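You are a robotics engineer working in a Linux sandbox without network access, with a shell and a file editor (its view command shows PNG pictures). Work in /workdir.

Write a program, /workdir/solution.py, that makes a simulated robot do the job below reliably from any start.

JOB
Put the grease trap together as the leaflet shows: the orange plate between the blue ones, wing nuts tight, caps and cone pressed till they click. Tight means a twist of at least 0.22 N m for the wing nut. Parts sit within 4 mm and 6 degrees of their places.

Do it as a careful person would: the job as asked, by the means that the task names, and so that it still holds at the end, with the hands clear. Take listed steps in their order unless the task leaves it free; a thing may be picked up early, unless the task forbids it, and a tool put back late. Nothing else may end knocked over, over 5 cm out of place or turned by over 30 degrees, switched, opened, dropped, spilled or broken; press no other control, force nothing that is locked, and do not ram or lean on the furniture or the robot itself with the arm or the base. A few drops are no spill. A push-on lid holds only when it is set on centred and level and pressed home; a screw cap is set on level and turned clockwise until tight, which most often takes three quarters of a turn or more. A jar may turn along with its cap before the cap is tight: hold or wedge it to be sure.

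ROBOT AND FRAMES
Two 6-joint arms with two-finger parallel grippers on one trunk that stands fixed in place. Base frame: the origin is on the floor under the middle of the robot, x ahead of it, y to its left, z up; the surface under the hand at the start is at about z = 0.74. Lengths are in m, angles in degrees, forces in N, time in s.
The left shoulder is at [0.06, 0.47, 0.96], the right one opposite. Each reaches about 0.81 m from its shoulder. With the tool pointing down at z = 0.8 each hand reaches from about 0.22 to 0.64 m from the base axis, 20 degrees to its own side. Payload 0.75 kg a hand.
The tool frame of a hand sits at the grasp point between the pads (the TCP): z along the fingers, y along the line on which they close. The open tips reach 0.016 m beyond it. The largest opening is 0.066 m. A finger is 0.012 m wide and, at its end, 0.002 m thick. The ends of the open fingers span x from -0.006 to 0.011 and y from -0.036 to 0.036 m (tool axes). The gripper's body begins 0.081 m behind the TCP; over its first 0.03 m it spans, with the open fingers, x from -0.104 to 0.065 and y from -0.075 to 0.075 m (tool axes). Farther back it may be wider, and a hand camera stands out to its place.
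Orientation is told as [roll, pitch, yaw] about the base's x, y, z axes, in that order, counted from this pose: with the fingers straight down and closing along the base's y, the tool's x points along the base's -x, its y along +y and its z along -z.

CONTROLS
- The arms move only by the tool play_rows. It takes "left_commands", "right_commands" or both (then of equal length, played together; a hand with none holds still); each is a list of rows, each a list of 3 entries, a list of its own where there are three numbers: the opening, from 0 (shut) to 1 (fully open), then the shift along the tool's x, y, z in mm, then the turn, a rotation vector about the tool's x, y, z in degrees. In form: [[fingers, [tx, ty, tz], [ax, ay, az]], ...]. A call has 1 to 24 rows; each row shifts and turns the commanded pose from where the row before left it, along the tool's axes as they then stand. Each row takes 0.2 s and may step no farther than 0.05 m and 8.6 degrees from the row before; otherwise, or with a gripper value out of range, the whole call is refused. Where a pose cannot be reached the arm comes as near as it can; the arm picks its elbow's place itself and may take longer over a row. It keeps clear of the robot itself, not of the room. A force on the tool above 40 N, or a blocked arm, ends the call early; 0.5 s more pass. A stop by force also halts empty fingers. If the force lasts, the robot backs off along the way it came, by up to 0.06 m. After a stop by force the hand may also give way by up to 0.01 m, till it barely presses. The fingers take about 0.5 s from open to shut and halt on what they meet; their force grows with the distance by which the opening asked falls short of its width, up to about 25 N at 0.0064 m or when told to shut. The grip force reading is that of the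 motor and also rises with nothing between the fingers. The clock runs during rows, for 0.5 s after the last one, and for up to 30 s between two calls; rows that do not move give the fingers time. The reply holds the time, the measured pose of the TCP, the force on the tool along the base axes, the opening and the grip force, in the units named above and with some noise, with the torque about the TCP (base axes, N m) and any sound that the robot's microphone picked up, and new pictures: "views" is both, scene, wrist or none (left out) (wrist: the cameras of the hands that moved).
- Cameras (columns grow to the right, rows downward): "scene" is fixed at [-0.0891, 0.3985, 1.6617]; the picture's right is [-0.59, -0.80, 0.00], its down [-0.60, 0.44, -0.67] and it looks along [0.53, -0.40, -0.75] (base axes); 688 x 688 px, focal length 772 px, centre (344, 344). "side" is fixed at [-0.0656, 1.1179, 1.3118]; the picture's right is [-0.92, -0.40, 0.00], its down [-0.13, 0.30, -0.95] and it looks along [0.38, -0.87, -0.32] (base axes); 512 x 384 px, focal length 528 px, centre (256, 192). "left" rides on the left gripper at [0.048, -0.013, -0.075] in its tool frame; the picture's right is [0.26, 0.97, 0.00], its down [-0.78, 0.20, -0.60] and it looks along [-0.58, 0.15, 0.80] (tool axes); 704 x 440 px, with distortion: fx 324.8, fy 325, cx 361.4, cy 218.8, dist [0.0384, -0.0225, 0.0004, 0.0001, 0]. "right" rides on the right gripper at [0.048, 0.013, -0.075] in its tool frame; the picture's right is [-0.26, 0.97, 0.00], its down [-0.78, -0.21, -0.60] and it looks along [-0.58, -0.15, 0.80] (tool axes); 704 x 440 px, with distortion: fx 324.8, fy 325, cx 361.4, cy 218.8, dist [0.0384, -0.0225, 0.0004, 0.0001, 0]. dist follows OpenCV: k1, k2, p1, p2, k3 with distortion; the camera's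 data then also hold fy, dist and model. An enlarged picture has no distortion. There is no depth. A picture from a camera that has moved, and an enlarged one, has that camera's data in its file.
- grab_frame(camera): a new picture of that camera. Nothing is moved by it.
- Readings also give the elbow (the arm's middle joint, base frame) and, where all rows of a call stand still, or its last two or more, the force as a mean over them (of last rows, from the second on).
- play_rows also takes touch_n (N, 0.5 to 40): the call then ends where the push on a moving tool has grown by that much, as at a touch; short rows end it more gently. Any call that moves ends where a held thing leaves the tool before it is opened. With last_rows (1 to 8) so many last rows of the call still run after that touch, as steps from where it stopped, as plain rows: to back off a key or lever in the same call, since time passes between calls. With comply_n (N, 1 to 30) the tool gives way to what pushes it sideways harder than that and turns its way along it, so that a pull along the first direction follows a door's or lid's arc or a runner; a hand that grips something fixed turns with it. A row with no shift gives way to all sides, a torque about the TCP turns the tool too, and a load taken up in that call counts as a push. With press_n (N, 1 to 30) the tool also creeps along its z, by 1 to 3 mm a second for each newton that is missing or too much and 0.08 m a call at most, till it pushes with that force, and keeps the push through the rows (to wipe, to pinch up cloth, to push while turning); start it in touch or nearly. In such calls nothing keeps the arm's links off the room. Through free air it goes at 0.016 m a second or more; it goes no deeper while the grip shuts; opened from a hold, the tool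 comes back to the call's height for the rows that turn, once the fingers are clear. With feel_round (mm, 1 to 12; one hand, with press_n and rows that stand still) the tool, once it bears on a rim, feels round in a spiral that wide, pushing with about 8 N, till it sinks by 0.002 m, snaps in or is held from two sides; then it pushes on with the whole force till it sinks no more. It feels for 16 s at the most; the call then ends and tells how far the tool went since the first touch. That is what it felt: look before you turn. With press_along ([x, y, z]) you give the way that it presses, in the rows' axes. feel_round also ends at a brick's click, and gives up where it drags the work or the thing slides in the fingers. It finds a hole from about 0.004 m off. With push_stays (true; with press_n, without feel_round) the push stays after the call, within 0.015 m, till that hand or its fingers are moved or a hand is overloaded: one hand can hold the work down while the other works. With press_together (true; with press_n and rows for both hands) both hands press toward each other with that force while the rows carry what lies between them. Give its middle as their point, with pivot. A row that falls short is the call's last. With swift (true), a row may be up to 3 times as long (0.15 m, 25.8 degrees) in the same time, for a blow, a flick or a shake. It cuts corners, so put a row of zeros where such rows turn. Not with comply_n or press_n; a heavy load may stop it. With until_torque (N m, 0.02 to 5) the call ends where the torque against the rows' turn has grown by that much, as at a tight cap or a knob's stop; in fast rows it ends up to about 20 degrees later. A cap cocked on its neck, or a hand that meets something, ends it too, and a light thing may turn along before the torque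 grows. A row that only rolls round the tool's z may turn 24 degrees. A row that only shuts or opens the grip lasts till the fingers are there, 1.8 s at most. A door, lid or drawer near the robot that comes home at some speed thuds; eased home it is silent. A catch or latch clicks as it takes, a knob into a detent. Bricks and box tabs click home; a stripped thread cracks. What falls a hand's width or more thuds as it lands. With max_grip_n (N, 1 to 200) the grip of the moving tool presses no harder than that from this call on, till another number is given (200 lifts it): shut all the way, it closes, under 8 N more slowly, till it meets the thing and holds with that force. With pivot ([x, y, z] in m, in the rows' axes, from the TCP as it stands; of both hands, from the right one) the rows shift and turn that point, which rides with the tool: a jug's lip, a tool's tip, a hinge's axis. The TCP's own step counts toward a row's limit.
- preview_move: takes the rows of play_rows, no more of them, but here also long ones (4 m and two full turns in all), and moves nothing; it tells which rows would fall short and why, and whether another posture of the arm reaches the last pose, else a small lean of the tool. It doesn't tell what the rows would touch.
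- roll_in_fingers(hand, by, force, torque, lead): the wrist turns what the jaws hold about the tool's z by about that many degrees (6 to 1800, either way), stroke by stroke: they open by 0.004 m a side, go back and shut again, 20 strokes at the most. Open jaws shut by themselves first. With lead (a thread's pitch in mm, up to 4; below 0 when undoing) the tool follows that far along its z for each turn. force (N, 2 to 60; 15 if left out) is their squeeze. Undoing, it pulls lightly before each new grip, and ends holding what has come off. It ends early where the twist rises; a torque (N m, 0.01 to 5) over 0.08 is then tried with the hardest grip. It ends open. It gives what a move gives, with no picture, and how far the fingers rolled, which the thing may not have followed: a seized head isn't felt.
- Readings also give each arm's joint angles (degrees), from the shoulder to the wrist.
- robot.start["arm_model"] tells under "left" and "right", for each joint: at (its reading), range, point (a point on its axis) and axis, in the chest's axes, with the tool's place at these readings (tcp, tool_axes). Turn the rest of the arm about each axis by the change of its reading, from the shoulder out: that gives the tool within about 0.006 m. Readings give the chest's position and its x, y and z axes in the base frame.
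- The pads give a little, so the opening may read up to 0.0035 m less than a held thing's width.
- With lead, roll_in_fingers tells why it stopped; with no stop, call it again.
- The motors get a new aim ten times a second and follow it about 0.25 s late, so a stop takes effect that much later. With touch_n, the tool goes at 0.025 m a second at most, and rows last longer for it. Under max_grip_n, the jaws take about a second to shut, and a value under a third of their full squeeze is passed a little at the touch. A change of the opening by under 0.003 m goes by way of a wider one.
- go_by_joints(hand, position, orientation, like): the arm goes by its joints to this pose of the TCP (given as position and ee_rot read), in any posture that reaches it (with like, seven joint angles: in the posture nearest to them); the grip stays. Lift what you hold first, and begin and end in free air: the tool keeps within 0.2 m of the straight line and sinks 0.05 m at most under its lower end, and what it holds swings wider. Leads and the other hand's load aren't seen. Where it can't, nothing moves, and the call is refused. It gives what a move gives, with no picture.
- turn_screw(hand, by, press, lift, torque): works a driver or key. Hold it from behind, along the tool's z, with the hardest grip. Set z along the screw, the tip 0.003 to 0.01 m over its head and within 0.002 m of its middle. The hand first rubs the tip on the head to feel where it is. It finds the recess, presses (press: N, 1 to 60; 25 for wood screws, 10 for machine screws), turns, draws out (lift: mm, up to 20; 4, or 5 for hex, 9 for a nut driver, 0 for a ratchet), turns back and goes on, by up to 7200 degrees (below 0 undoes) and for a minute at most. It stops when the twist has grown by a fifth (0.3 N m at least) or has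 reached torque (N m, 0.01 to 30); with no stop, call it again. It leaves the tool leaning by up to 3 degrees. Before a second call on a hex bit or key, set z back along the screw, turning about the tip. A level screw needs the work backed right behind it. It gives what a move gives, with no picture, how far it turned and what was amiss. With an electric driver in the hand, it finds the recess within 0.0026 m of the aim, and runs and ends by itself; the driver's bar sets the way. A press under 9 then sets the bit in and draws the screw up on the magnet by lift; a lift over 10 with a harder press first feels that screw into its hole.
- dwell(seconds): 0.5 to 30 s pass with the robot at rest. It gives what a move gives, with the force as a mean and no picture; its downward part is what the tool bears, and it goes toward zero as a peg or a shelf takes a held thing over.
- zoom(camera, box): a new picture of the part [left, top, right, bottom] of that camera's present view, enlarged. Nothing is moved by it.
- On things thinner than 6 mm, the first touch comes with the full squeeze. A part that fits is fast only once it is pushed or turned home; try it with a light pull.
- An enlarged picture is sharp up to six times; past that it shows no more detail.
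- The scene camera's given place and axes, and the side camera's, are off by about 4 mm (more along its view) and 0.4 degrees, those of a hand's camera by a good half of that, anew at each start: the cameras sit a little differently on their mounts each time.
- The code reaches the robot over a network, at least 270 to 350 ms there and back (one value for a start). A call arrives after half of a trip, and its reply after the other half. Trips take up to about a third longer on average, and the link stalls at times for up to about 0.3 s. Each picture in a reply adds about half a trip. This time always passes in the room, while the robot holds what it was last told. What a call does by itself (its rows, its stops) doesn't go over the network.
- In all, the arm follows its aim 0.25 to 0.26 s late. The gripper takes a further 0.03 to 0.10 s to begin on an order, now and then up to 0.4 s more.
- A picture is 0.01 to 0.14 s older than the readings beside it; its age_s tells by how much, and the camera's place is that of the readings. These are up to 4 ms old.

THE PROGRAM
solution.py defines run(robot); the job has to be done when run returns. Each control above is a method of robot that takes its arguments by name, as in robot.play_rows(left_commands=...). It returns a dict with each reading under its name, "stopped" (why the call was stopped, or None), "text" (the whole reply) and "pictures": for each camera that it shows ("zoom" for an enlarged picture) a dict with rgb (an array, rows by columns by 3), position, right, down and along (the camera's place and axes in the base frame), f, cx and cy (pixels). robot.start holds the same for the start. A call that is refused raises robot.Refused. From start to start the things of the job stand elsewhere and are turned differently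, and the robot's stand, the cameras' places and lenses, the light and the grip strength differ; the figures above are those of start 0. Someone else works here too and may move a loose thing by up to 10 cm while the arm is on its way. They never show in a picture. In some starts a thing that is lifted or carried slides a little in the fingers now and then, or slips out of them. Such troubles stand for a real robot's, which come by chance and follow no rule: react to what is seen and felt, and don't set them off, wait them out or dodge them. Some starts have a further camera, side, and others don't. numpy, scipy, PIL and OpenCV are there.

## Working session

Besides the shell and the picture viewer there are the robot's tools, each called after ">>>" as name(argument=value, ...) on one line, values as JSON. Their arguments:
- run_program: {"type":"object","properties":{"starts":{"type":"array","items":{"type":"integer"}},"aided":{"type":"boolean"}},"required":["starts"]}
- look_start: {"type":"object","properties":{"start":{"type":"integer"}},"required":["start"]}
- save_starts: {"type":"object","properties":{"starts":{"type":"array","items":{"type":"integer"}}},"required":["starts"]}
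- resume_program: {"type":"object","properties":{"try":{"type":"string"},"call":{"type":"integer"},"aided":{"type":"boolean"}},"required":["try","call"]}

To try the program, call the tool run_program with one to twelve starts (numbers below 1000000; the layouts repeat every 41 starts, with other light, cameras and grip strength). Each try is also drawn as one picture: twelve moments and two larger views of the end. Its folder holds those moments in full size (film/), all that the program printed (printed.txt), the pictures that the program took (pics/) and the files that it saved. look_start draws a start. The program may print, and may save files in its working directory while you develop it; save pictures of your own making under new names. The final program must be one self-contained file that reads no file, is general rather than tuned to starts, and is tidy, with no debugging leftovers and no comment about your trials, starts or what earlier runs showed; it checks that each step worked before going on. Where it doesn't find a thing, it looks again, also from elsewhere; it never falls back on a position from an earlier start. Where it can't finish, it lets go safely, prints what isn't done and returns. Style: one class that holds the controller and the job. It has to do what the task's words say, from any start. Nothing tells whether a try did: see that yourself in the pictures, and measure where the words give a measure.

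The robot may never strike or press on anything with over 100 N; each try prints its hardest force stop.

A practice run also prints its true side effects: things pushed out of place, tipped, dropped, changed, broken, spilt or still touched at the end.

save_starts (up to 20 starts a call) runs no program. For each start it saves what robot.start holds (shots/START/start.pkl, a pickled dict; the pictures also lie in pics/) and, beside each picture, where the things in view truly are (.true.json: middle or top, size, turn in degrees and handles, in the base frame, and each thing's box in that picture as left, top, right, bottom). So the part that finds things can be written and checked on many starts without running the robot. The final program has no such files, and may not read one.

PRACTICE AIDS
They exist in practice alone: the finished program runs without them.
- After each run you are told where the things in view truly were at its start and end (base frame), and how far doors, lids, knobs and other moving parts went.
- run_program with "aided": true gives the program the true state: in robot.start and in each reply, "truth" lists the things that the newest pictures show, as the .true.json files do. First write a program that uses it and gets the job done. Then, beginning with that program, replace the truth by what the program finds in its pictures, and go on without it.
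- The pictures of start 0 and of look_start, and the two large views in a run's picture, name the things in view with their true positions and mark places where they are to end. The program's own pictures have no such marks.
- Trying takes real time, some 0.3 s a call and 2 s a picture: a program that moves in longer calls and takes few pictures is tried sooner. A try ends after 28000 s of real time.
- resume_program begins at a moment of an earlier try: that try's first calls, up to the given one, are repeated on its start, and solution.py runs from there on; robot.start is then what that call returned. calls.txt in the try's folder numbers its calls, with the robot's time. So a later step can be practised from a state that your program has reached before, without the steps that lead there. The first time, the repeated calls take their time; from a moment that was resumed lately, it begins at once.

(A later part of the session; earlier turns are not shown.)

```bash
cd /workdir; cat src/c_mesh.py src/d_parts.py
```

```text
# ---------------------------------------------------------------- meshes (given in mm)

def loft(rings, paint):
    """A closed solid through rings of points that run anticlockwise about the way they are stacked."""
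    rings = np.array(rings, float) / 1000
    m, n = rings.shape[:2]
    faces = []
    for i in range(m - 1):
        for j in range(n):
            a, b = i * n + j, i * n + (j + 1) % n
            faces += [(a, b, b + n), (a, b + n, a + n)]
    top = (m - 1) * n
    for j in range(1, n - 1):
        faces += [(0, j + 1, j), (top, top + j, top + j + 1)]
    return rings.reshape(-1, 3), np.array(faces), paint


def prism(outline, axis, low, high, paint):
    """A convex outline over the two axes that follow `axis`, drawn out along it."""
    outline = np.array(outline, float)
    if cv2.contourArea(outline.astype(np.float32), True) < 0:
        outline = outline[::-1]
    rings = [np.roll(np.c_[np.full(len(outline), h), outline], axis, 1) for h in sorted((low, high))]
    return loft(rings, paint)


def slab(x, y, z, paint):
    return prism([(x[0], y[0]), (x[1], y[0]), (x[1], y[1]), (x[0], y[1])], 2, *z, paint)


def lathe(profile, paint, x=0.0, sides=32):
    """A round solid about an upright axis; the (radius, height) profile runs up outside, down inside."""
    a = np.arange(sides) * 2 * np.pi / sides
    return loft([np.c_[x + r * np.cos(a), r * np.sin(a), np.full(sides, z)] for r, z in profile], paint)


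def tub(profile, paint):
    """A box with round corners through (half length, half width, corner radius, height) rings."""
    a = np.radians(np.repeat([0, 90, 180, 270], 4) + np.tile([0, 30, 60, 90], 4))
    sx, sy = np.repeat([1, -1, -1, 1], 4), np.repeat([1, 1, -1, -1], 4)
    return loft([np.c_[sx * (x - r) + r * np.cos(a), sy * (y - r) + r * np.sin(a), np.full(16, z)]
                 for x, y, r, z in profile], paint)


def rounded(x, y, corner, z, radius, angles):
    """Rings for a tub's edge that is rounded about this height, at angles counted up from the outside."""
    return [(x - inset, y - inset, max(corner - inset, 0.1), z + radius * math.sin(a))
            for a in np.radians(angles) for inset in [radius * (1 - math.cos(a))]]


def block(x, y, z, radius, paint):
    """A box with round edges."""
    return tub(rounded(x, y, radius, z[0] + radius, radius, (-90, -60, -30, 0))
               + rounded(x, y, radius, z[1] - radius, radius, (0, 30, 60, 90)), paint)


def surface(points, faces, step):
    """Points spread over triangles, about `step` apart."""
    corner = points[faces]
    area = np.linalg.norm(np.cross(corner[:, 1] - corner[:, 0], corner[:, 2] - corner[:, 0]), axis=1) / 2
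    corner = np.repeat(corner, (4 * area / step ** 2).astype(int) + 2, 0)
    shares = np.random.default_rng(0).dirichlet([0.7] * 3, len(corner))
    cloud = np.vstack([points, np.einsum("nk,nkc->nc", shares, corner)])
    return cloud[np.unique(np.rint(cloud / step).astype(int) @ [1, 2000, 2000 ** 2], return_index=True)[1]]


def mesh(*solids):
    """Joins solids, and lists their edges with the two faces that meet in each."""
    starts = np.cumsum([0] + [len(s[0]) for s in solids])
    points = np.vstack([s[0] for s in solids])
    faces = np.vstack([s[1] + k for s, k in zip(solids, starts)])
    paints = np.concatenate([np.full(len(s[1]), s[2]) for s in solids])
    corner = points[faces]
    normals = np.cross(corner[:, 1] - corner[:, 0], corner[:, 2] - corner[:, 0])
    normals /= np.linalg.norm(normals, axis=1, keepdims=True) + 1e-15
    ends = np.sort(np.stack([faces, np.roll(faces, -1, 1)], 2).reshape(-1, 2), 1)
    order = np.lexsort(ends.T)
    ends, beside = ends[order][::2], (order // 3).reshape(-1, 2)
    bend = np.sum(normals[beside[:, 0]] * normals[beside[:, 1]], 1)
    real = bend < 0.9999
    return Record(points=points, faces=faces, paints=paints, normals=normals,
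                  ends=ends[real], beside=beside[real], sharp=bend[real] < 0.8,
                  low=points.min(0), high=points.max(0), middle=(points.min(0) + points.max(0)) / 2,
                  radius=np.linalg.norm(points[:, :2], axis=1).max(),
                  cloud=surface(points, faces, 0.01), tree=cKDTree(surface(points, faces, 0.002)))

# ---------------------------------------------------------------- the parts (mm, origin under the middle)

SLOTS = {"baffle in": -45, "weir": 5, "baffle out": 55}
RIM, FLOOR, LEDGE, STUD, SOCKET, INLET, LID = 118.2, 9, 43.5, 152, 98, -92.9, 4.8
BEAD = (0, 36, 72, 108, 144, 180)


def tank_mesh():
    spout = [(15 * math.cos(a), 30.7 + 15 * math.sin(a)) for a in np.radians(np.arange(0, 360, 18))]
    solids = [tub([(133.6, 74.3, 3.5, 0), (134.2, 74.9, 4, 0.6), *rounded(134.2, 74.9, 4, RIM - 1.1, 1.3, BEAD),
                   (131.6, 72.3, 1.4, FLOOR)], STEEL),
              lathe([(21, FLOOR), (21, 30.3), (16.5, 30.3), (16.5, FLOOR + 0.3)], WHITE, SOCKET),
              slab((-114.8, 114.8), (-75, -74), (56.3, 92.4), PAPER), prism(spout, 0, 134, 163, WHITE)]
    for k in (-1, 1):
        solids += [slab((134 * k, 167.8 * k), (-29.8, 29.8), (115.5, RIM), STEEL),
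                   lathe([(3.6, RIM), (3.6, 136), (2.6, 137)], STEEL, STUD * k, 12),
                   slab((-131.6, -53.5), (58.2 * k, 72.3 * k), (40, LEDGE), STEEL)]
        solids += [prism([(FLOOR, x + 2.4 * m), (107.4, x + 2.4 * m), (114.2, x + 6 * m), (114.2, x + 8.5 * m),
                          (FLOOR, x + 8.5 * m)], 1, 65.1 * k, 72.3 * k, STEEL) for x in SLOTS.values() for m in (-1, 1)]
    return mesh(*solids)


def lid_mesh():
    return mesh(slab((-168, 168), (-76.8, 76.8), (0, LID), GREEN),
                tub([(35, 8, 2.5, LID), *rounded(35, 8, 2.5, 30, 2.5, (0, 30, 60, 90))], GREEN),
                lathe([(13.2, LID), (13.2, 16.2), (8.5, 16.2), (8.5, LID + 0.1)], GREEN, SOCKET),
                lathe([(21, LID), (21, 20.8), (18, 20.8), (16.5, 19.3), (16.5, LID + 0.1)], GREEN, INLET))


def basket_mesh():
    return mesh(tub([*rounded(35.9, 69, 5.5, 2.5, 2.5, (-90, -60, -30, 0)), *rounded(35.9, 69, 5.5, 57, 1.9, BEAD),
                     (32.1, 65.2, 1.7, 5)], YELLOW), block(33.6, 6.2, (49.3, 67.6), 2, YELLOW))


def plate_mesh(paint, *panes):
    return mesh(block(6, 21, (85, 105.6), 2, paint), *[slab((-1.5, 1.5), y, z, paint) for y, z in panes])


def cap_mesh(radius, height, edge, paint):
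    return mesh(lathe([(radius, 0)] + [(radius - edge * (1 - math.cos(a)), height - edge * (1 - math.sin(a)))
                                       for a in np.radians([0, 30, 60, 90])], paint))


def nut_mesh():
    wing = [(1, 8.8), (12.7, 20.8), (21.8, 20.5), (23.6, 15.1), (14.4, 7.4)]
    return mesh(lathe([(9.5, 0), (9.5, 14.9), (4.2, 14.9), (4.2, 1)], BLACK, sides=24),
                *[prism([(z, x * k) for z, x in wing], 1, -2.7, 2.7, BLACK) for k in (-1, 1)])


def open_fingers_mesh():
    rings = BLADE.reshape(2, 4, 3)[:, [0, 2, 3, 1]] * 1000 + [0, WIDEST * 500, 0]
    return mesh(loft(rings, BLACK), loft(rings[:, ::-1] * [1, -1, 1], BLACK))


OPEN_FINGERS = open_fingers_mesh()
SHAPES = {
    "tank": tank_mesh(), "lid": lid_mesh(), "basket": basket_mesh(), "nut": nut_mesh(),
    "baffle": plate_mesh(BLUE, ((-70.7, 70.7), (25, 105)), ((-70.7, -56.6), (0, 25)), ((56.6, 70.7), (0, 25))),
    "weir": plate_mesh(ORANGE, ((-70.7, 70.7), (0, 70)), ((-70.7, -56.6), (70, 105)), ((56.6, 70.7), (70, 105)),
                       ((-20, 20), (70, 86))),
    "pipe": mesh(lathe([(14.6, 0), (15.5, 1.4), (15.5, 68.2), (19.6, 68.2), (19.6, 73), (15.5, 73), (15.5, 85.2),
                        (12.5, 85.2), (12.5, 1)], WHITE)),
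    "cap": cap_mesh(20.4, 16.6, 2, RED),
    "vent": cap_mesh(18.1, 17.4, 3, BLACK),
    "cone": mesh(lathe([(14.9, 0), (15.9, 1.5), (15.9, 22), (26, 38), (26, 56), (22.4, 56), (22.4, 39), (12, 22),
                        (12, 1)], GREY)),
    "rack": mesh(slab((-80, 80), (-75, 75), (0, 7.5), WOOD),
                 *[prism([(7.5, x + 2 * m), (47, x + 2 * m), (54.7, x + 5.7 * m), (54.7, x + 8.1 * m), (7.5, x + 8.1 * m)],
                         1, 52 * k, 74 * k, WOOD) for x in (-55, 0, 55) for m in (-1, 1) for k in (-1, 1)]),
}
RACK_SLOTS = [frame([x, 0, 0.008]) for x in (0.055, 0, -0.055)]


def joined(*bodies):
    return mesh(*[(apply(pose, shape.points), shape.faces, shape.paints) for shape, pose in bodies])
```

```bash
cd /workdir; cat src/e_vision.py src/e_where.py
```

```text
# ---------------------------------------------------------------- pictures

SIGHT_ERROR, SHAPE_ERROR = spread(0.0002, 0.1), 0.00015


def view_of(picture):
    """A picture without distortion, as log colours, with its camera's pose and lens."""
    axes = np.column_stack([picture["right"], picture["down"], picture["along"]])
    rgb = np.ascontiguousarray(picture["rgb"])
    return Record(rgb=rgb, smooth=cv2.GaussianBlur(rgb.astype(np.float32), (0, 0), 0.8),
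                  pose=frame(picture["position"], Rotation.from_matrix(axes).as_matrix()),
                  f=float(picture["f"]), centre=np.array([picture["cx"], picture["cy"]]) - 0.5,
                  size=np.array(rgb.shape[1::-1]), blind=np.zeros(rgb.shape[:2], np.uint8))


def project(view, points):
    back = inv(view.pose)
    local = back[:3, :3] @ np.reshape(points, (-1, 3)).T + back[:3, 3:]
    pixels = local[:2] * (view.f / np.maximum(local[2], 1e-3)) + view.centre[:, None]
    return pixels.T.reshape(*np.shape(points)[:-1], 2)


def blot(view, pieces, margin):
    """Marks as blind what lies behind convex pieces, given by their corners."""
    cover = np.zeros_like(view.blind)
    for corners in pieces:
        depth = apply(inv(view.pose), corners)[:, 2] - 0.004
        i, j = np.nonzero((depth[:, None] > 0) & (depth <= 0))
        cuts = corners[i] + (corners[j] - corners[i]) * (depth[i] / (depth[i] - depth[j]))[:, None]
        if depth.max() > 0:
            pixels = np.clip(project(view, np.vstack([corners[depth > 0], cuts])), -3e4, 3e4)
            cv2.fillConvexPoly(cover, cv2.convexHull(np.rint(pixels).astype(np.int32)), 1)
    view.blind |= cv2.dilate(cover, np.ones((2 * margin + 1,) * 2, np.uint8))


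def ground(view, pixel, height):
    """Where the ray through a pixel meets a level plane."""
    ray = view.pose[:3, :3] @ np.r_[(np.asarray(pixel) - view.centre) / view.f, 1]
    return view.pose[:3, 3] + ray * (height - view.pose[2, 3]) / min(ray[2], -1e-3)


def cast(view, bodies, pixels):
    """Depth, paint, normal and body of the first surface behind each pixel."""
    rays = np.c_[(pixels - view.centre) / view.f, np.ones(len(pixels))].astype(np.float32)
    hit = Record(depth=np.full(len(rays), np.inf), paint=np.full(len(rays), NOTHING),
                 normal=np.zeros((len(rays), 3)), body=np.full(len(rays), -1))
    for number, (shape, pose) in enumerate(bodies):
        T = inv(view.pose) @ pose
        points = apply(T, shape.points)
        near = np.arange(len(rays))
        if points[:, 2].min() > 0:
            flat = points[:, :2] / points[:, 2:]
            near = near[((rays[:, :2] >= flat.min(0)) & (rays[:, :2] <= flat.max(0))).all(1)]
        if not len(near):
            continue
        corner = points[shape.faces]
        sides = np.cross(corner, np.roll(corner, -1, 1))
        volume = np.sum(sides[:, 0] * corner[:, 2], 1)
        front = np.flatnonzero(volume < 0)
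        sides = sides[front]
        planes = sides.astype(np.float32)
        inside = rays[near] @ planes[:, 0].T <= 0
        inside &= rays[near] @ planes[:, 1].T <= 0
        i, j = np.nonzero(inside)
        i = near[i]
        third = np.sum(rays[i] * planes[j, 2], 1) <= 0
        i, j = i[third], j[third]
        depth = volume[front[j]] / np.minimum(np.sum(rays[i] * sides[j].sum(1), 1), -1e-15)
        order = np.argsort(-depth)
        order = order[depth[order] < hit.depth[i[order]]]
        i, face = i[order], front[j[order]]
        hit.depth[i], hit.paint[i], hit.body[i] = depth[order], shape.paints[face], number
        hit.normal[i] = shape.normals[face] @ T[:3, :3].T
    return hit


def contour(view, shape, pose, others=(), count=500):
    """Points on the edges of a shape that the view shows, with the paint on either side."""
    points = apply(pose, shape.points)
    eye = view.pose[:3, 3]
    normals = shape.normals @ pose[:3, :3].T
    facing = np.sum(normals * (eye - points[shape.faces[:, 0]]), 1) > 0
    one, two = facing[shape.beside].T
    depth = (points - eye) @ view.pose[:3, 2]
    edges = np.flatnonzero(((one != two) | (one & shape.sharp)) & (depth[shape.ends].min(1) > 0.01))
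    a, b = (project(view, points[shape.ends[edges, k]]) for k in (0, 1))
    length = np.linalg.norm(b - a, axis=1) + 1e-9
    shown = length * ((np.maximum(a, b) > 0) & (np.minimum(a, b) < view.size)).all(1)
    total = np.cumsum(shown)
    marks = np.arange(1.0, total[-1] if len(total) else 0, max(3.0, np.minimum(shown, 700).sum() / (2 * count)))
    k = np.searchsorted(total, marks)
    share = (total[k] - marks) / length[k]
    ends = shape.ends[edges[k]]
    share = share / depth[ends[:, 1]] / (share / depth[ends[:, 1]] + (1 - share) / depth[ends[:, 0]])
    at = points[ends[:, 0]] + share[:, None] * (points[ends[:, 1]] - points[ends[:, 0]])
    pixel, across = project(view, at), (b - a)[k, ::-1] * [1, -1] / length[k, None]
    within = np.flatnonzero(((pixel > 4) & (pixel < view.size - 5)).all(1))
    within = within[view.blind[tuple(pixel[within].astype(int).T[::-1])] == 0]
    at, pixel, across, ends, share = (v[within] for v in (at, pixel, across, ends, share))
    hit = cast(view, [(shape, pose), *others], np.vstack([pixel - 0.6 * across, pixel + 0.6 * across]))
    n, own = len(at), (at - eye) @ view.pose[:3, 2]
    depth, paint, body = hit.depth.reshape(2, n), hit.paint.reshape(2, n), hit.body.reshape(2, n)
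    slack = 0.0005 + 4 * own / view.f
    seen = (depth > own - slack).all(0) & (body == 0).any(0)
    flush = ((np.sum(hit.normal[:n] * hit.normal[n:], 1) > 0.9) & (paint[0] == paint[1])
             & (depth < own + 3 * slack).all(0))
    keep = seen & ~flush
    return Record(at=at[keep], pixel=pixel[keep], across=across[keep], paint=paint[:, keep],
                  ends=ends[keep], share=share[keep], noise=np.hypot(0.6, SHAPE_ERROR * view.f / own[keep]))


def colours(rgb):
    """Log brightness and two log colour ratios."""
    r, g, b = np.moveaxis(np.log(np.asarray(rgb, np.float32) + 12), -1, 0)
    return np.stack([np.log(np.sum(rgb, -1) / 3 + 12), (r - g) * 0.707, (r + g - 2 * b) * 0.408], -1)


def crossings(view, line, reach):
    """For each contour point, the offsets (px) and merits of the picture's edges that cross its normal."""
    steps = np.arange(-reach - 2, reach + 3, dtype=np.float32)
    along = line.across[:, ::-1] * [1, -1]
    rgb = 0
    for side in (-2, 0, 2):
        grid = (line.pixel + side * along)[:, None] + steps[None, :, None] * line.across[:, None]
        rgb = rgb + cv2.remap(view.smooth, grid.astype(np.float32), None, cv2.INTER_LINEAR,
                              borderMode=cv2.BORDER_REPLICATE) / 3
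    slope, level = rgb[:, 2:] - rgb[:, :-2], (rgb[:, 2:] + rgb[:, :-2]) / 2
    change = colours(level + slope / 2) - colours(level - slope / 2)
    expected = colours(PAINTS[line.paint[1]]) - colours(PAINTS[line.paint[0]])
    hue = np.linalg.norm(expected[:, 1:], axis=1)[:, None]
    tint = np.maximum(np.einsum("nlc,nc->nl", change[..., 1:], expected[:, 1:]) / (hue + 1e-6), 0)
    light = change[..., 0]
    grey = np.where(np.abs(expected[:, :1]) > 0.45, np.maximum(light * np.sign(expected[:, :1]), 0), np.abs(light))
    strength = np.where(hue > 0.25, tint + np.minimum(np.abs(light), 3 * tint), grey)
    steepness = np.linalg.norm(slope, axis=2)
    low, mid, high = steepness[:, :-2], steepness[:, 1:-1], steepness[:, 2:]
    merit = np.where((mid > low) & (mid >= high), strength[:, 1:-1], 0)
    grid = (line.pixel[:, None] + steps[None, 2:-2, None] * line.across[:, None]).astype(np.float32)
    merit[cv2.remap(view.blind, grid, None, cv2.INTER_NEAREST) > 0] = 0
    offset = steps[2:-2] + np.clip((high - low) / (2 * (2 * mid - low - high) + 1e-9), -0.5, 0.5)
    merit = merit ** 2 / (merit ** 2 + np.where(hue > 0.25, 0.15, 0.07) ** 2)
    return offset, merit


def leverage(view, line, pivot):
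    """Pixels that each contour point moves along its normal for a shift and turn about the pivot."""
    local = apply(inv(view.pose), line.at)
    pull = np.c_[line.across, -np.sum(line.across * local[:, :2], 1) / local[:, 2]] * view.f / local[:, 2:]
    pull = pull @ view.pose[:3, :3].T
    return np.c_[pull, np.cross(line.at - pivot, pull)]


def scatter_search(gain, merit, start, width):
    """The best of many trial steps, drawn ever closer round the leading ones."""
    random = np.random.default_rng(0)
    pick = np.linspace(0, len(gain) - 1, min(len(gain), 350)).astype(int)
    gain, reach = gain[pick], merit.shape[1] // 2
    trials = random.standard_normal((2500, len(start))) * width
    trials[0] = 0
    scale = max(np.sqrt(np.mean(np.sum(gain ** 2, 1))) * width, 1.0)
    shape = np.linalg.cholesky(np.linalg.inv(gain.T @ gain / len(gain) + np.eye(len(start)) * (scale / width) ** 2 / 9))
    for blur in np.geomspace(max(scale / 5, 1.5), 1.2, 5):
        span = int(2.5 * blur)
        table = np.zeros((len(pick), 2 * (reach + span) + 3), np.float32)
        for k in range(-span, span + 1):
            part = table[:, 1 + span + k:1 + span + k + merit.shape[1]]
            np.maximum(part, merit[pick] * math.exp(-0.5 * (k / blur) ** 2), out=part)
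        column = np.clip(np.rint(trials @ gain.T).astype(int) + reach + span + 1, 0, table.shape[1] - 1)
        score = table[np.arange(len(pick)), column].mean(1) - 0.004 * np.sum((start + trials) ** 2, 1)
        best = trials[np.argsort(-score)[:40]]
        trials = np.vstack([best, np.repeat(best, 30, 0) + random.standard_normal((1200, len(start))) @ shape.T * blur * 0.7])
    return best[0]


def fit(views, shape, guess, root, others=(), pivot=None, rounds=3):
    """The pose near `guess` at which the shape's edges lie on those of the pictures.

    `root` is the root of the guess's covariance about the pivot. The result holds the pose, the share
    of edge points that found an edge (match), their number, and what the pictures tell (information).
    """
    pivot = guess[:3, 3] if pivot is None else pivot
    root = root[:, np.abs(root).sum(0) > 0]
    z = np.zeros(root.shape[1])
    result = Record(pose=guess, match=0.0, count=0, information=np.zeros((6, 6)), step=np.zeros(6))
    for stage in range(rounds):
        pose = twist(root @ z, pivot) @ guess
        lines = [(v, contour(v, shape, pose, others)) for v in views]
        lines = [(v, line) for v, line in lines if len(line.at)]
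        if sum(len(line.at) for _, line in lines) < 12:
            return result
        lever = np.vstack([leverage(v, line, pivot + root[:3] @ z) for v, line in lines])
        gain = lever @ root
        width = 1.0 if stage == 0 else 0.25
        search = stage < rounds - 1
        reach = int(np.clip(2.6 * width * np.sqrt(np.mean(np.sum(gain ** 2, 1))), 6, 110)) if search else 6
        offset, merit = (np.vstack(v) for v in zip(*[crossings(v, line, reach) for v, line in lines]))
        step = scatter_search(gain, merit, z, width) if search else np.zeros_like(z)
        rows, noise = np.arange(len(gain)), np.concatenate([line.noise for _, line in lines])
        for blur in (2.0, 1.6, 1.3, 1.1, 1.0, 1.0):
            miss = offset - (gain @ step)[:, None]
            vote = merit * np.exp(-0.5 * (miss / (2.1 * noise[:, None] * blur)) ** 2)
            best = vote.argmax(1)
            weight = vote[rows, best] / (noise ** 2 * max(1.0, len(gain) / 100))
            normal = gain.T * weight @ gain + np.eye(len(z))
            step = step + np.linalg.solve(normal, gain.T @ (weight * miss[rows, best]) - (z + step))
        z = z + step
        result = Record(pose=twist(root @ z, pivot) @ guess, match=float(vote[rows, best].mean()), count=len(gain),
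                        information=lever.T * weight @ lever, step=root @ z)
    return result

# ---------------------------------------------------------------- searching a picture

WORK_AREA = np.array([[0.18, -0.85], [0.9, 0.75]])
FIND_ERROR = spread([0.007, 0.007, 0.0003], [0.05, 0.05, 6])
THINGS = ("tank", "rack", "lid", "basket", "baffle in", "baffle out", "weir", "cone", "cap", "pipe", "vent",
          "nut in", "nut out")
UPRIGHT = np.eye(4)
RESTS = {"tank": [(UPRIGHT, 360)], "rack": [(UPRIGHT, 360)], "lid": [(UPRIGHT, 180)], "basket": [(UPRIGHT, 180)],
         "baffle": [(UPRIGHT, 180)], "weir": [(UPRIGHT, 180)], "cone": [(UPRIGHT, 0)], "cap": [(UPRIGHT, 0)],
         "pipe": [(UPRIGHT, 0)], "vent": [(UPRIGHT, 0)], "nut": [(UPRIGHT, 180)]}
LOOKOUTS = {hand: [frame([x, y * SIDE[hand], 0.99], attitude(azimuth * SIDE[hand], -10))
                   for x, y, azimuth in ((0.33, 0.12, -25), (0.33, 0.42, 0), (0.48, 0.25, -60))] for hand in HANDS}


def box_round(shape, pose, margin=0.01):
    return apply(pose, corners(*np.c_[shape.low - margin, shape.high + margin] * 1000))


def area_grid(area, step, height=BENCH):
    spots = np.mgrid[area[0, 0]:area[1, 0]:step, area[0, 1]:area[1, 1]:step].reshape(2, -1).T
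    return np.c_[spots, np.full(len(spots), height)]


def sample(view, table, points, layer=None):
    """What a table over the picture's pixels holds at these points; its frame stands for all outside."""
    pixels = project(view, points)
    column, row = (np.clip(pixels[..., k] + 0.5, 0, view.size[k] - 1).astype(np.int32) for k in (0, 1))
    return table[row, column] if layer is None else table[layer, row, column]


def unseen(view):
    mask = np.ones(view.blind.shape, bool)
    mask[2:-2, 2:-2] = view.blind[2:-2, 2:-2] > 0
    return mask


def paint_tables(view, paints):
    """How well each pixel suits each of these paints, judged against the colour of the bench."""
    colour = colours(view.smooth)
    spots = area_grid(np.array([[0.3, -0.55], [0.7, 0.55]]), 0.01)
    bench = sample(view, colour, spots)[~sample(view, unseen(view), spots)]
    bench = bench[np.linalg.norm(bench[:, 1:], axis=1) < 0.25]
    colour = colour - (np.median(bench, 0) if len(bench) > 20 else colours(PAINTS[NOTHING]))
    tables = np.zeros((len(PAINTS), *view.blind.shape), np.float32)
    for paint in paints:
        light, *tint = colours(PAINTS[paint]) - colours(PAINTS[NOTHING])
        depth = np.linalg.norm(tint)
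        share = np.clip(colour[..., 1:] @ tint / (depth ** 2 + 1e-6), 0.55, 1.5)[..., None]
        table = np.exp(-np.sum((colour[..., 1:] - share * tint) ** 2, -1) / (0.09 + 0.15 * depth) ** 2)
        if depth < 0.2 and abs(light) > 0.3:
            table *= np.clip(colour[..., 0] / (0.35 * light) * 0.8 + 0.2, 0, 1)
        tables[paint] = np.where(unseen(view), 0.4, table)
    return tables


def edge_tables(view, tolerance):
    """For eight directions, how much of an edge runs across each within so many pixels of each pixel."""
    colour = colours(view.smooth).astype(np.float32)
    gx, gy = (cv2.Sobel(colour, cv2.CV_32F, *order, scale=0.25) for order in ((1, 0), (0, 1)))
    difference_, product = np.sum(gx * gx - gy * gy, -1), np.sum(2 * gx * gy, -1)
    power = np.hypot(difference_, product)
    steepness, angle = np.sqrt(power), np.arctan2(product, difference_)
    ridge = steepness > 0.75 * cv2.dilate(steepness, np.ones((3, 3)))
    strength = ridge * power / (power + 0.06 ** 2)
    disc = cv2.getStructuringElement(cv2.MORPH_ELLIPSE, (2 * tolerance + 1,) * 2)
    tables = np.array([cv2.GaussianBlur(cv2.dilate(strength * np.maximum(np.cos(angle - k * np.pi / 4), 0) ** 2, disc),
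                                        (0, 0), 0.4 * tolerance) for k in range(8)])
    return np.where(unseen(view), 0.2, tables - 0.35 * np.roll(tables, 4, 0)).astype(np.float32)


def template(shape, pose, eye, edges=70, patches=24):
    """Edge points with their directions and surface points with their paints, as seen from an eye on the x axis."""
    middle = apply(pose, shape.middle)
    along = (middle - eye) / np.linalg.norm(middle - eye)
    view = Record(pose=frame(eye, np.c_[[0, 1, 0], np.cross(along, [0, 1, 0]), along]), centre=np.full(2, 150.0),
                  f=min(np.linalg.norm(middle - eye) * 230 / np.linalg.norm(shape.high - shape.low), 3000),
                  size=np.full(2, 300), blind=np.zeros((300, 300), np.uint8))
    line = contour(view, shape, pose, count=150)
    pick = np.linspace(0, len(line.at) - 1, edges).astype(int)
    tangent = np.diff(apply(pose, shape.points)[line.ends[pick]], axis=1)[:, 0]
    pixels = np.random.default_rng(0).uniform(30, 270, (400, 2))
    hit = cast(view, [(shape, pose)], pixels)
    rarity = 1 / np.sqrt(np.bincount(hit.paint)[hit.paint])
    chosen = np.argsort(-(hit.body == 0).astype(float) * rarity * np.linspace(1, 0, len(pixels)))[:patches]
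    chosen = chosen[hit.body[chosen] == 0]
    rays = np.c_[(pixels[chosen] - view.centre) / view.f, np.ones(len(chosen))]
    return Record(at=line.at[pick], tangent=tangent / np.linalg.norm(tangent, axis=1, keepdims=True),
                  patches=apply(view.pose, rays * hit.depth[chosen, None]), paints=hit.paint[chosen])


def search(view, shape, period, area, rest, count=3):
    """The likeliest poses of a shape that lies on the bench as `rest` says and repeats every `period` degrees."""
    radius = np.linalg.norm(apply(rest, shape.points)[:, :2], axis=1).max()
    step = float(np.clip(0.09 * radius, 0.003, 0.011))
    spots = area_grid(area, step)
    spots = spots[~sample(view, unseen(view), spots + apply(rest, shape.middle) * [0, 0, 1])]
    if not len(spots):
        return []
    toward = view.pose[:3, 3] - spots
    span = np.hypot(toward[:, 0], toward[:, 1])
    depth = np.median(toward @ -view.pose[:3, 2])
    paints = paint_tables(view, np.unique(shape.paints))
    edges = edge_tables(view, max(int(0.75 * step * view.f / depth), 1))
    facing = (toward[:, 0] + 1j * toward[:, 1]) / span

    def placed(points, which):
        flat = facing[which, None] * (points[:, 0] + 1j * points[:, 1])
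        return np.stack([spots[which, :1] + flat.real, spots[which, 1:2] + flat.imag, spots[which, 2:] + points[:, 2]], -1)

    def colour_score(pattern, which, every):
        return sample(view, paints, placed(pattern.patches[::every], which), pattern.paints[::every]).mean(1)

    def edge_score(pattern, which, every):
        at = placed(pattern.at[::every], which)
        run = project(view, placed((pattern.at + 0.002 * pattern.tangent)[::every], which)) - project(view, at)
        return sample(view, edges, at, np.rint(np.arctan2(run[..., 0], -run[..., 1]) * 8 / np.pi).astype(int) % 8).mean(1)

    found = []
    slope = np.arctan2(toward[:, 2], span)
    bands = (slope - slope.min()) // 0.45
    for band in np.unique(bands):
        within = np.flatnonzero(bands == band)
        eye = np.array([np.median(span[within]), 0, toward[0, 2]])
        for turn in np.linspace(0, period, max(int(math.radians(period) * radius / step / 1.5), 1), endpoint=False):
            pattern = template(shape, frame(axes=rz(turn)) @ rest, eye)
            which = within[colour_score(pattern, within, 5) > 0.3]
            which = which[np.argsort(-edge_score(pattern, which, 6))[:40 + len(which) // 12]]
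            score = colour_score(pattern, which, 1) * edge_score(pattern, which, 1)
            found += [(score[k], which[k], turn) for k in np.argsort(-score)[:60] if score[k] > 0.15]
    best = []
    for score, k, turn in sorted(found, reverse=True):
        pose = frame(spots[k], rz(np.degrees(np.angle(facing[k])) + turn)) @ rest
        if len(best) < count and all(distance(pose, other.pose) > 0.6 * radius for other in best):
            best.append(Record(pose=pose, score=score))
    return best


def bench_edge(view, area, axis, sense):
    """How far the bench is seen to go on beyond one side of an area that is known to lie on it."""
    colour, hidden = colours(view.smooth), unseen(view)
    line = np.full((80, 3), BENCH)
    line[:, 1 - axis] = np.linspace(*area[:, 1 - axis], len(line))
    half = 0.004 * np.eye(3)[axis]
    for edge in area[int(sense > 0), axis] + sense * np.arange(0, 0.3, 0.003):
        line[:, axis] = edge
        shown = ~(sample(view, hidden, line - half) | sample(view, hidden, line + half))
        change = sample(view, colour, line[shown] + half) - sample(view, colour, line[shown] - half)
        if shown.sum() < 12 or np.linalg.norm(np.median(change, 0)) > 0.08:
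            break
    return edge
```

```bash
cd /workdir; cat src/f_plan.py
```

```text
# ---------------------------------------------------------------- grips and seats (mm)

PAD = np.array([0.0035, 0, 0.01])
TIPS = BLADE[4:]
GRIP_ERROR = spread([0.001, 0.0004, 0.001], [0.7, 2.0, 0.7])
SLIDE, MISFIT = spread([0.003, 0.0005, 0.003], [1, 6, 1]), spread([0.003, 0.003, 0.005], 3)
JOLT, NUDGE = spread([0.002, 0.002, 0], [0, 0, 1]), spread([0.005, 0.005, 0], [0, 0, 4])
SEAT_ERROR = spread([0.0006, 0.0015, 0.0004], [0.3, 0.8, 0.5])
STROKE_ERROR, HUB_SLIP = spread([0, 0, 0.0006], [0, 0, 2]), spread(0, [0, 0, 20])
GAP_TO_TAKE, GAP_TO_LEAVE = 0.007, 0.004
TILTS = (0, 10, 20, 28, 35, 42, 49, -10, -20, -28, -35)
ROUND, ALONG_X, ALONG_Y = range(0, 360, 15), (0, 180), (90, 270)
IN_END, OUT_END = -1, 1


def grip_at(tips, azimuth, tilt, back=0):
    """The tool's pose for pads that close on a part's upright axis, or `back` of it, with the tips that low."""
    height = tips + 6.5 * math.cos(math.radians(tilt)) + 5.5 * abs(math.sin(math.radians(tilt)))
    return frame(rz(azimuth) @ [-back, 0, height] / 1000, attitude(azimuth, tilt)) @ frame(-PAD)


def grips(width, tips, azimuths, back=0, cost=0.0, alike=True):
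    """Families of grips, one for each tilt; the part's symmetry makes the members of a family alike."""
    return [Record(width=width / 1000, cost=cost, grips=[grip_at(tips, a, t, back * np.sign(t)) for a in group])
            for t in TILTS for group in ([azimuths] if alike else [[a] for a in azimuths])]


def squared_up(place, grip):
    """A part's place in the hand once the pads have centred and turned it."""
    place = twist(np.r_[0, 0, 0, np.cross(place[:3, :3] @ grip[:3, 1], [0, 1, 0])], PAD) @ place
    return shifted(place, [0, -apply(place @ grip, PAD)[1], 0])


def kind(families, rise, entry, gate, home=3, turns=(0,), spare=(), press=()):
    """A part's grips, the ways it may be laid down on the bench and the forces (N) that may press it in.

    It is free `rise` over the bench and `entry` over its seat; `gate` over its seat it begins to engage,
    and under `home` it is in. Where there is no such height, only its click tells that.
    """
    return Record(families=families, spare=list(spare), turns=turns, press=press,
                  rise=rise / 1000, entry=entry / 1000, gate=gate / 1000, home=home and home / 1000)


PLATE = kind(grips(12, 88, ALONG_Y) + grips(12, 88, ALONG_Y, 11, 0.4) + grips(12, 94.5, ALONG_Y, 11, 1.0), 60, 122, 109.3)
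SNAP = (9, 17, 26)
KINDS = {"baffle": PLATE, "weir": PLATE,
         "basket": kind(grips(12.4, 53, ALONG_X), 30, 87, 74.8, turns=range(0, 180, 30)),
         "pipe": kind(grips(31, 74, ROUND), 30, 122, 21.3, press=(9, 15)),
         "cap": kind(grips(40.8, 2.5, ROUND), 35, 50, 12, None, press=SNAP),
         "lid": kind(grips(16, 10, ALONG_X, alike=False), 30, 32, 18.8, turns=range(0, 360, 30)),
         "nut": kind(grips(19, 2.5, ALONG_X), 35, 28, 14, 11.3, range(0, 180, 15), grips(41.6, 9, ALONG_Y, cost=1.5), (5,)),
         "cone": kind(grips(52, 39, ROUND), 30, 30, 16, None, press=SNAP),
         "vent": kind(grips(36.2, 2.5, ROUND), 35, 28, 11.5, None, press=SNAP)}
NUT_GRIP = grip_at(4.5, 0, 0) @ frame([0.002, 0, 0])
NUT_OPENING, NUT_PITCH, SNUG, TIGHT = 0.057, 0.00125, 0.165, 0.5


def seat(host, x, z, end, turns=(0,), tilt=55):
    """A part's place on its host, the end of the tank whose hand fits it, and how far that hand may lean."""
    return Record(host=host, end=end, tilt=tilt, places=[frame([x / 1000, 0, z / 1000], rz(turn)) for turn in turns])


SEATS = {"basket": seat("tank", INLET, LEDGE, IN_END),
         "baffle in": seat("tank", SLOTS["baffle in"], FLOOR, IN_END),
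         "baffle out": seat("tank", SLOTS["baffle out"], FLOOR, IN_END),
         "weir": seat("tank", SLOTS["weir"], FLOOR, IN_END),
         "pipe": seat("tank", SOCKET, FLOOR, OUT_END),
         "cap": seat("pipe", 0, 73, OUT_END),
         "lid": seat("tank", 0, RIM, OUT_END),
         "nut in": seat("tank", -STUD, RIM + LID, IN_END, range(0, 180, 15), tilt=5),
         "nut out": seat("tank", STUD, RIM + LID, OUT_END, range(0, 180, 15), tilt=5),
         "cone": seat("lid", INLET, LID, OUT_END),
         "vent": seat("lid", SOCKET, LID, OUT_END)}


def kind_of(name):
    return KINDS[name.split()[0]]


def shape_of(name):
    return SHAPES[name.split()[0]]


def hand_at(end, tank):
    return "left" if tank[1, 0] * end > 0 else "right"


def seats_of(name, layout):
    return [layout[SEATS[name].host] @ place for place in SEATS[name].places]


def built_up_to(name, layout):
    """The layout with all that precedes this part in its seat."""
    layout = dict(layout)
    for earlier in list(SEATS)[:list(SEATS).index(name)]:
        layout[earlier] = seats_of(earlier, layout)[0]
    return layout


def without(layout, *names):
    return {name: pose for name, pose in layout.items() if name not in names}


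# ---------------------------------------------------------------- room for the arms

FAR, STAND_FRONT, STAND_TOP = 0.03, 0.175, 0.85


@lru_cache(None)
def hand_cloud(hand, millimetres):
    """Points on a hand with this opening, and the margin that each is to keep."""
    pieces = finger_pieces(millimetres / 1000) + body_pieces(hand)
    points = np.vstack([surface(piece, ConvexHull(piece).simplices, 0.005 if k < 2 else 0.012)
                        for k, piece in enumerate(pieces)])
    return points, np.clip(0.0027 - 0.04 * points[:, 2], 0.002, 0.008)


def gap_to(layout, points, margins, gap=FAR):
    """By how much points clear the things, beyond their margins."""
    margins = np.broadcast_to(margins, len(points))
    low, high = points.min(0) - FAR, points.max(0) + FAR
    for name, pose in layout.items():
        shape = shape_of(name)
        if np.linalg.norm(pose[:3, 3] - np.clip(pose[:3, 3], low, high)) > math.hypot(shape.radius, shape.high[2]):
            continue
        local = apply(inv(pose), points)
        near = np.flatnonzero(np.abs(local - np.clip(local, shape.low, shape.high)).max(1) - margins < gap)
        if len(near):
            gap = min(gap, np.min(shape.tree.query(local[near], distance_upper_bound=FAR)[0] - margins[near]))
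    return gap


def clearance(layout, hand, tool, opening, load=()):
    """The gap that a hand, its forearm and the points that it carries leave to the bench, stand and things."""
    points, margins = hand_cloud(hand, round(opening * 1000))
    points, margins = apply(tool, np.vstack([points, *load])), np.r_[margins, [0.002] * sum(map(len, load))]
    gap = min(FAR, np.min(points[:, 2] - BENCH - margins) + 0.008,
              np.min(np.maximum(points[:, 0] - STAND_FRONT, points[:, 2] - STAND_TOP) - margins))
    if np.min(points[:, 2] - BENCH - margins) < -0.0005:
        return -FAR
    arm = chain(hand, joints_for(hand, tool))
    forearm = np.linspace(arm.points[2], arm.points[4], 16) - [0, 0, 0.04]
    return gap_to(layout, forearm, 0.0, gap_to(layout, points, margins, gap))


def strain(hand, tool):
    """How awkward a pose is for the arm; infinite where it can't take it."""
    reach = np.linalg.norm(wrist_of(hand, tool))
    if reach > REACH or tool[2, 2] > -0.55:
        return math.inf
    q = joints_for(hand, tool)
    slack = np.min(np.minimum(q - LIMITS[:, 0], LIMITS[:, 1] - q))
    if slack < 0:
        return math.inf
    return ((max(reach - 0.55, 0) / 0.04) ** 2 + (max(15 - slack, 0) / 15) ** 2 + (q[3] / 70) ** 2
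            + 0.3 * (q[5] / 100) ** 2 + (max(35 - q[4], 0) / 20) ** 2 + 3 * (1 + tool[2, 2]))


def crowding(gap):
    return 1.5 * max(1 - gap / 0.008, 0) ** 2 if gap > 0 else math.inf


def wide_for(width):
    return min(width + 2 * GAP_TO_TAKE, WIDEST)


def best_grip(layout, hand, poses, grips, opening, rise, limit):
    """The best way to have a part at one of these poses in one of these grips, if it costs under the limit."""
    best, options = None, []
    for pose in poses:
        for grip in grips:
            tool = pose @ grip
            cost = strain(hand, lifted(tool, rise))
            if cost < limit:
                options.append(Record(cost=max(cost, strain(hand, tool)), tool=tool, grip=grip))
    for option in sorted(options, key=lambda o: o.cost):
        if option.cost >= limit:
            break
        cost = option.cost + crowding(clearance(layout, hand, option.tool, opening))
        if cost < limit and clearance(layout, hand, lifted(option.tool, 0.035), opening) > 0:
            best, limit, option.cost = option, cost, cost
    return best


def plan_transfer(layout, name, hand, goals, seated=False):
    """One grip in which the hand can both take the part and set it down at one of the goals, or None."""
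    part, rest, best, limit = kind_of(name), without(layout, name), None, 10.0
    for family in part.families if seated else part.families + part.spare:
        if seated and -family.grips[0][2, 2] < math.cos(math.radians(SEATS[name].tilt)):
            continue
        wide = wide_for(family.width)
        take = best_grip(rest, hand, [layout[name]], family.grips, wide, part.rise, limit - family.cost)
        put = take and best_grip(rest, hand, goals, family.grips, family.width + 2 * GAP_TO_LEAVE,
                                 part.entry if seated else part.rise, limit - family.cost - take.cost)
        if put and clearance({name: layout[name]}, hand, take.tool, wide) > 0:
            limit = family.cost + take.cost + put.cost
            best = Record(name=name, hand=hand, grip=take.grip, width=family.width, cost=limit, failures=0,
                          origin=layout[name], goal=put.tool @ inv(take.grip), place=None)
    return best


def plan_fitting(layout, name):
    plan = plan_transfer(layout, name, hand_at(SEATS[name].end, layout["tank"]), seats_of(name, layout), True)
    if plan:
        plan.place = inv(layout[SEATS[name].host]) @ plan.goal
    return plan


def can_fit(layout, name):
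    """Whether the part can be fitted from where it lies, once its turn has come."""
    return plan_fitting(built_up_to(name, layout), name) is not None


def stretch(hand, A, B):
    """Poses from A to B by the joints, with the tool's lean going evenly from the one to the other."""
    qa, qb, poses = joints_for(hand, A), joints_for(hand, B), []
    count = int(max(distance(A, B) / 0.02, np.abs(qb - qa).max() / 4, abs(qb[0] - qa[0]) / 2.5)) + 1
    for share in np.arange(1, count + 1) / count:
        arm = chain(hand, qa + share * (qb - qa))
        up = arm.tool[:3, :3] @ (A[2, :3] + share * (B[2, :3] - A[2, :3]))
        poses.append(twist(np.r_[0, 0, 0, np.cross(up / np.linalg.norm(up), [0, 0, 1])], arm.points[4]) @ arm.tool)
    q = np.array([qa] + [joints_for(hand, pose) for pose in poses])
    if np.abs(np.diff(q, axis=0)).max() > 9 or (q[1:-1] < LIMITS[:, 0]).any() or (q[1:-1] > LIMITS[:, 1]).any():
        return [chain(hand, qa + (qb - qa) * (k + 1) / count).tool for k in range(count)]
    return poses


def plan_route(layout, hand, start, goal, opening, load=()):
    """Legs of poses that lead from start to goal over the things, as low as leaves room, or None."""
    ends = [(pose, clearance(layout, hand, pose, opening, load)) for pose in (start, goal)]
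    lowest, highest = sorted((start[2, 3], goal[2, 3]))
    heights = [z for z in (*(lowest + np.arange(0, 0.3, 0.03)), highest) if z < 1.16]

    def roomy(pose, room):
        wanted = min(room, *(gap - 0.003 + 0.15 * distance(pose, end) for end, gap in ends))
        return clearance(layout, hand, pose, opening, load) >= wanted

    for room, reach in ((0.018, REACH), (0.018, 0.5), (0.008, REACH), (0.008, 0.42)):
        for height in sorted(heights):
            above = [pose if height <= pose[2, 3] else drawn_in(hand, lifted(pose, height - pose[2, 3]), reach)
                     for pose in (start, goal)]
            stops = [start, *above, goal]
            legs = [[A, *stretch(hand, A, B)] for A, B in zip(stops, stops[1:]) if A is not B]
            poses = [pose for leg in legs for pose in leg[1:]]
            if all(strain(hand, pose) < math.inf for pose in above if pose is not start) and \
                    all(roomy(pose, room) for pose in poses[::3] + poses[1::3] + poses[2::3]):
                return legs
    return None


def out_of_view(hand, view):
    """A pose high at the arm's own side in which it hides least of the bench."""
    bench = np.mgrid[0.3:0.75:0.02, -0.7:0.6:0.02, 0.77:0.8].reshape(3, -1).T
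    column, row = np.rint(project(view, bench)).astype(int).T
    shown = (column >= 0) & (row >= 0) & (column < view.size[0]) & (row < view.size[1])
    weight = np.exp(-0.5 * (bench[shown, 1] / 0.35) ** 2)

    def hidden(tool):
        trial = Record(**vars(view) | {"blind": np.zeros_like(view.blind)})
        blot(trial, [apply(tool, piece) for piece in finger_pieces(WIDEST) + body_pieces(hand)]
             + link_pieces(chain(hand, joints_for(hand, tool))), 3)
        return trial.blind[row[shown], column[shown]] @ weight + 3 * abs(joints_for(hand, tool)[0]) / 90

    poses = [frame(SHOULDER[hand] + rz(turn) @ [reach, 0, up], attitude(turn))
             for turn in SIDE[hand] * np.arange(20, 131, 15) for reach in (0.2, 0.27, 0.34) for up in (0.0, 0.06)]
    return min((pose for pose in poses if abs(pose[1, 3]) < 0.75 and strain(hand, pose) < 3), key=hidden)


# ---------------------------------------------------------------- bringing the work within reach

STATION, WALL = np.array([0.385, 0.02]), 0.0026
RACKED = ("baffle in", "baffle out", "weir")


def plan_hold(layout, hand, way):
    """A pinch on the tank's near wall that the hand can keep all along the way, on its own half."""
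    end, near = SIDE[hand] * np.sign(way[0][1, 0]), -np.sign(way[0][0, 1])
    holds = [shifted(grip_at(103, azimuth, tilt), [end * x, near * 0.0736, 0])
             for x in (0.08, 0.088, 0.096) for azimuth in ALONG_X for tilt in (*TILTS, 54)]
    options = [(max(strain(hand, lifted(pose @ grip, 0.025)) for pose in way[::len(way) - 1]), grip) for grip in holds
               if np.min(apply(grip, hand_cloud(hand, 17)[0])[:, 0] * end) > 0.012]
    best, limit = None, 8.0
    for cost, grip in sorted(options, key=lambda o: o[0]):
        if cost < limit:
            cost += crowding(min(clearance(layout | {"tank": pose}, hand, pose @ grip, wide_for(WALL)) for pose in way))
        if cost < limit:
            best, limit = grip, cost
    return best


def plan_haul(layout, bench):
    """A way for the tank to where both arms can do their share, the pinches for it and the room that it takes."""
    start = layout["tank"]
    fixed = {name: pose for name, pose in layout.items() if name in ("rack", "lid", *RACKED)}
    spots = [np.array([x, y]) for x in np.arange(max(bench[0, 0] + 0.08, 0.29), 0.47, 0.015)
             for y in np.arange(-0.025, 0.07, 0.015)]
    spots.sort(key=lambda at: np.linalg.norm((at - STATION) * [1, 1.5]))
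    tank = SHAPES["tank"].cloud
    for at in spots:
        station = frame([*at, BENCH], rz(90 * np.sign(start[1, 0])))
        for lag in (1, 2, 4):
            way = [blend(start, station, s) for s in np.linspace(0, 1, 9)]
            way = [shifted(pose, [0, (s ** lag - s) * (at[1] - start[1, 3]), 0])
                   for s, pose in zip(np.linspace(0, 1, 9), way)]
            swept = np.vstack([apply(pose, tank) for pose in way[2:]])
            if gap_to(fixed, swept, 0.014) < 0:
                continue
            holds = {hand: plan_hold(fixed, hand, way[::2]) for hand in HANDS}
            if any(hold is None for hold in holds.values()):
                continue
            if not all(can_fit(fixed | {"tank": station}, name) for name in RACKED):
                break
            hands = [apply(pose @ holds[hand], hand_cloud(hand, 17)[0][::3]) for hand in HANDS for pose in way]
            return Record(way=way, holds=holds, swept=np.vstack([swept, *hands]))
    return None


def free_spots(layout, name, bench, keep_off, wish):
    """Lists of poses on the bench that leave a part room, spot by spot, the most wished for first."""
    points = np.vstack([apply(pose, shape_of(other).cloud) for other, pose in without(layout, name).items()] + keep_off)
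    taken = cKDTree(points[points[:, 2] < BENCH + 0.125, :2])
    spots = np.mgrid[bench[0, 0]:bench[1, 0]:0.02, bench[0, 1]:bench[1, 1]:0.02].reshape(2, -1).T
    spots = spots[taken.query(spots)[0] > 0.04]
    cloud, turns = shape_of(name).cloud, kind_of(name).turns
    outline = np.vstack([cloud[ConvexHull(cloud[:, :2]).vertices[::2]], cloud[::len(cloud) // 25 + 1]])
    room = np.zeros((len(spots), len(turns)))
    for k, turn in enumerate(turns):
        covered = spots[:, None] + (outline @ rz(turn).T)[:, :2]
        inside = ((covered > bench[0] + 0.02) & (covered < bench[1] - 0.02)).all((1, 2))
        room[inside, k] = np.minimum(taken.query(covered[inside], distance_upper_bound=0.09)[0].min(1), 0.09)
    cost = wish(spots) + 2 * (1 - room.max(1) / 0.09) ** 2
    chosen = []
    for k in np.argsort(cost):
        if room[k].max() > 0.025 and all(np.linalg.norm(spots[k] - at) > 0.035 for at in chosen):
            chosen.append(spots[k])
            yield [frame([*spots[k], BENCH], rz(turn)) for turn, own in zip(turns, room[k])
                   if own > max(0.025, room[k].max() - 0.02)]


def plan_staging(layout, name, bench, later, keep_off):
    """The next move that brings a part to a spot from which it can be fitted in the `later` layout."""
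    hand = hand_at(SEATS[name].end, later["tank"])
    movers = [h for h in (hand, OTHER[hand]) if plan_transfer(layout, name, h, [lifted(layout[name], 0.001)])]
    both = layout | {"tank later": later["tank"]}

    def handy(spots):
        reach = np.linalg.norm(spots - SHOULDER[hand][:2], axis=1)
        return (np.maximum(np.abs(reach - 0.42) - 0.07, 0) / 0.06) ** 2 + np.linalg.norm(spots - layout[name][:2, 3], axis=1)

    def between(spots):
        return 15 * np.max([np.linalg.norm(spots - SHOULDER[h][:2], axis=1) for h in HANDS], 0)

    for mover in movers:
        for goals in islice(free_spots(both, name, bench, keep_off, handy), 12):
            plan = plan_transfer(layout, name, mover, goals)
            if plan:
                after = later | {name: plan.goal}
                near = [n for n in SEATS if n in after and distance(after[n], plan.goal) < 0.2 and after[n][2, 3] < BENCH + 0.01]
                if all(can_fit(after, n) or (n != name and not can_fit(later, n)) for n in near):
                    return plan
    if movers == [OTHER[hand]]:
        for goals in islice(free_spots(layout, name, bench, [], between), 12):
            plan = plan_transfer(layout, name, OTHER[hand], goals)
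            if plan and plan_transfer(layout | {name: plan.goal}, name, hand, [lifted(plan.goal, 0.001)]):
                return plan
    return None
```

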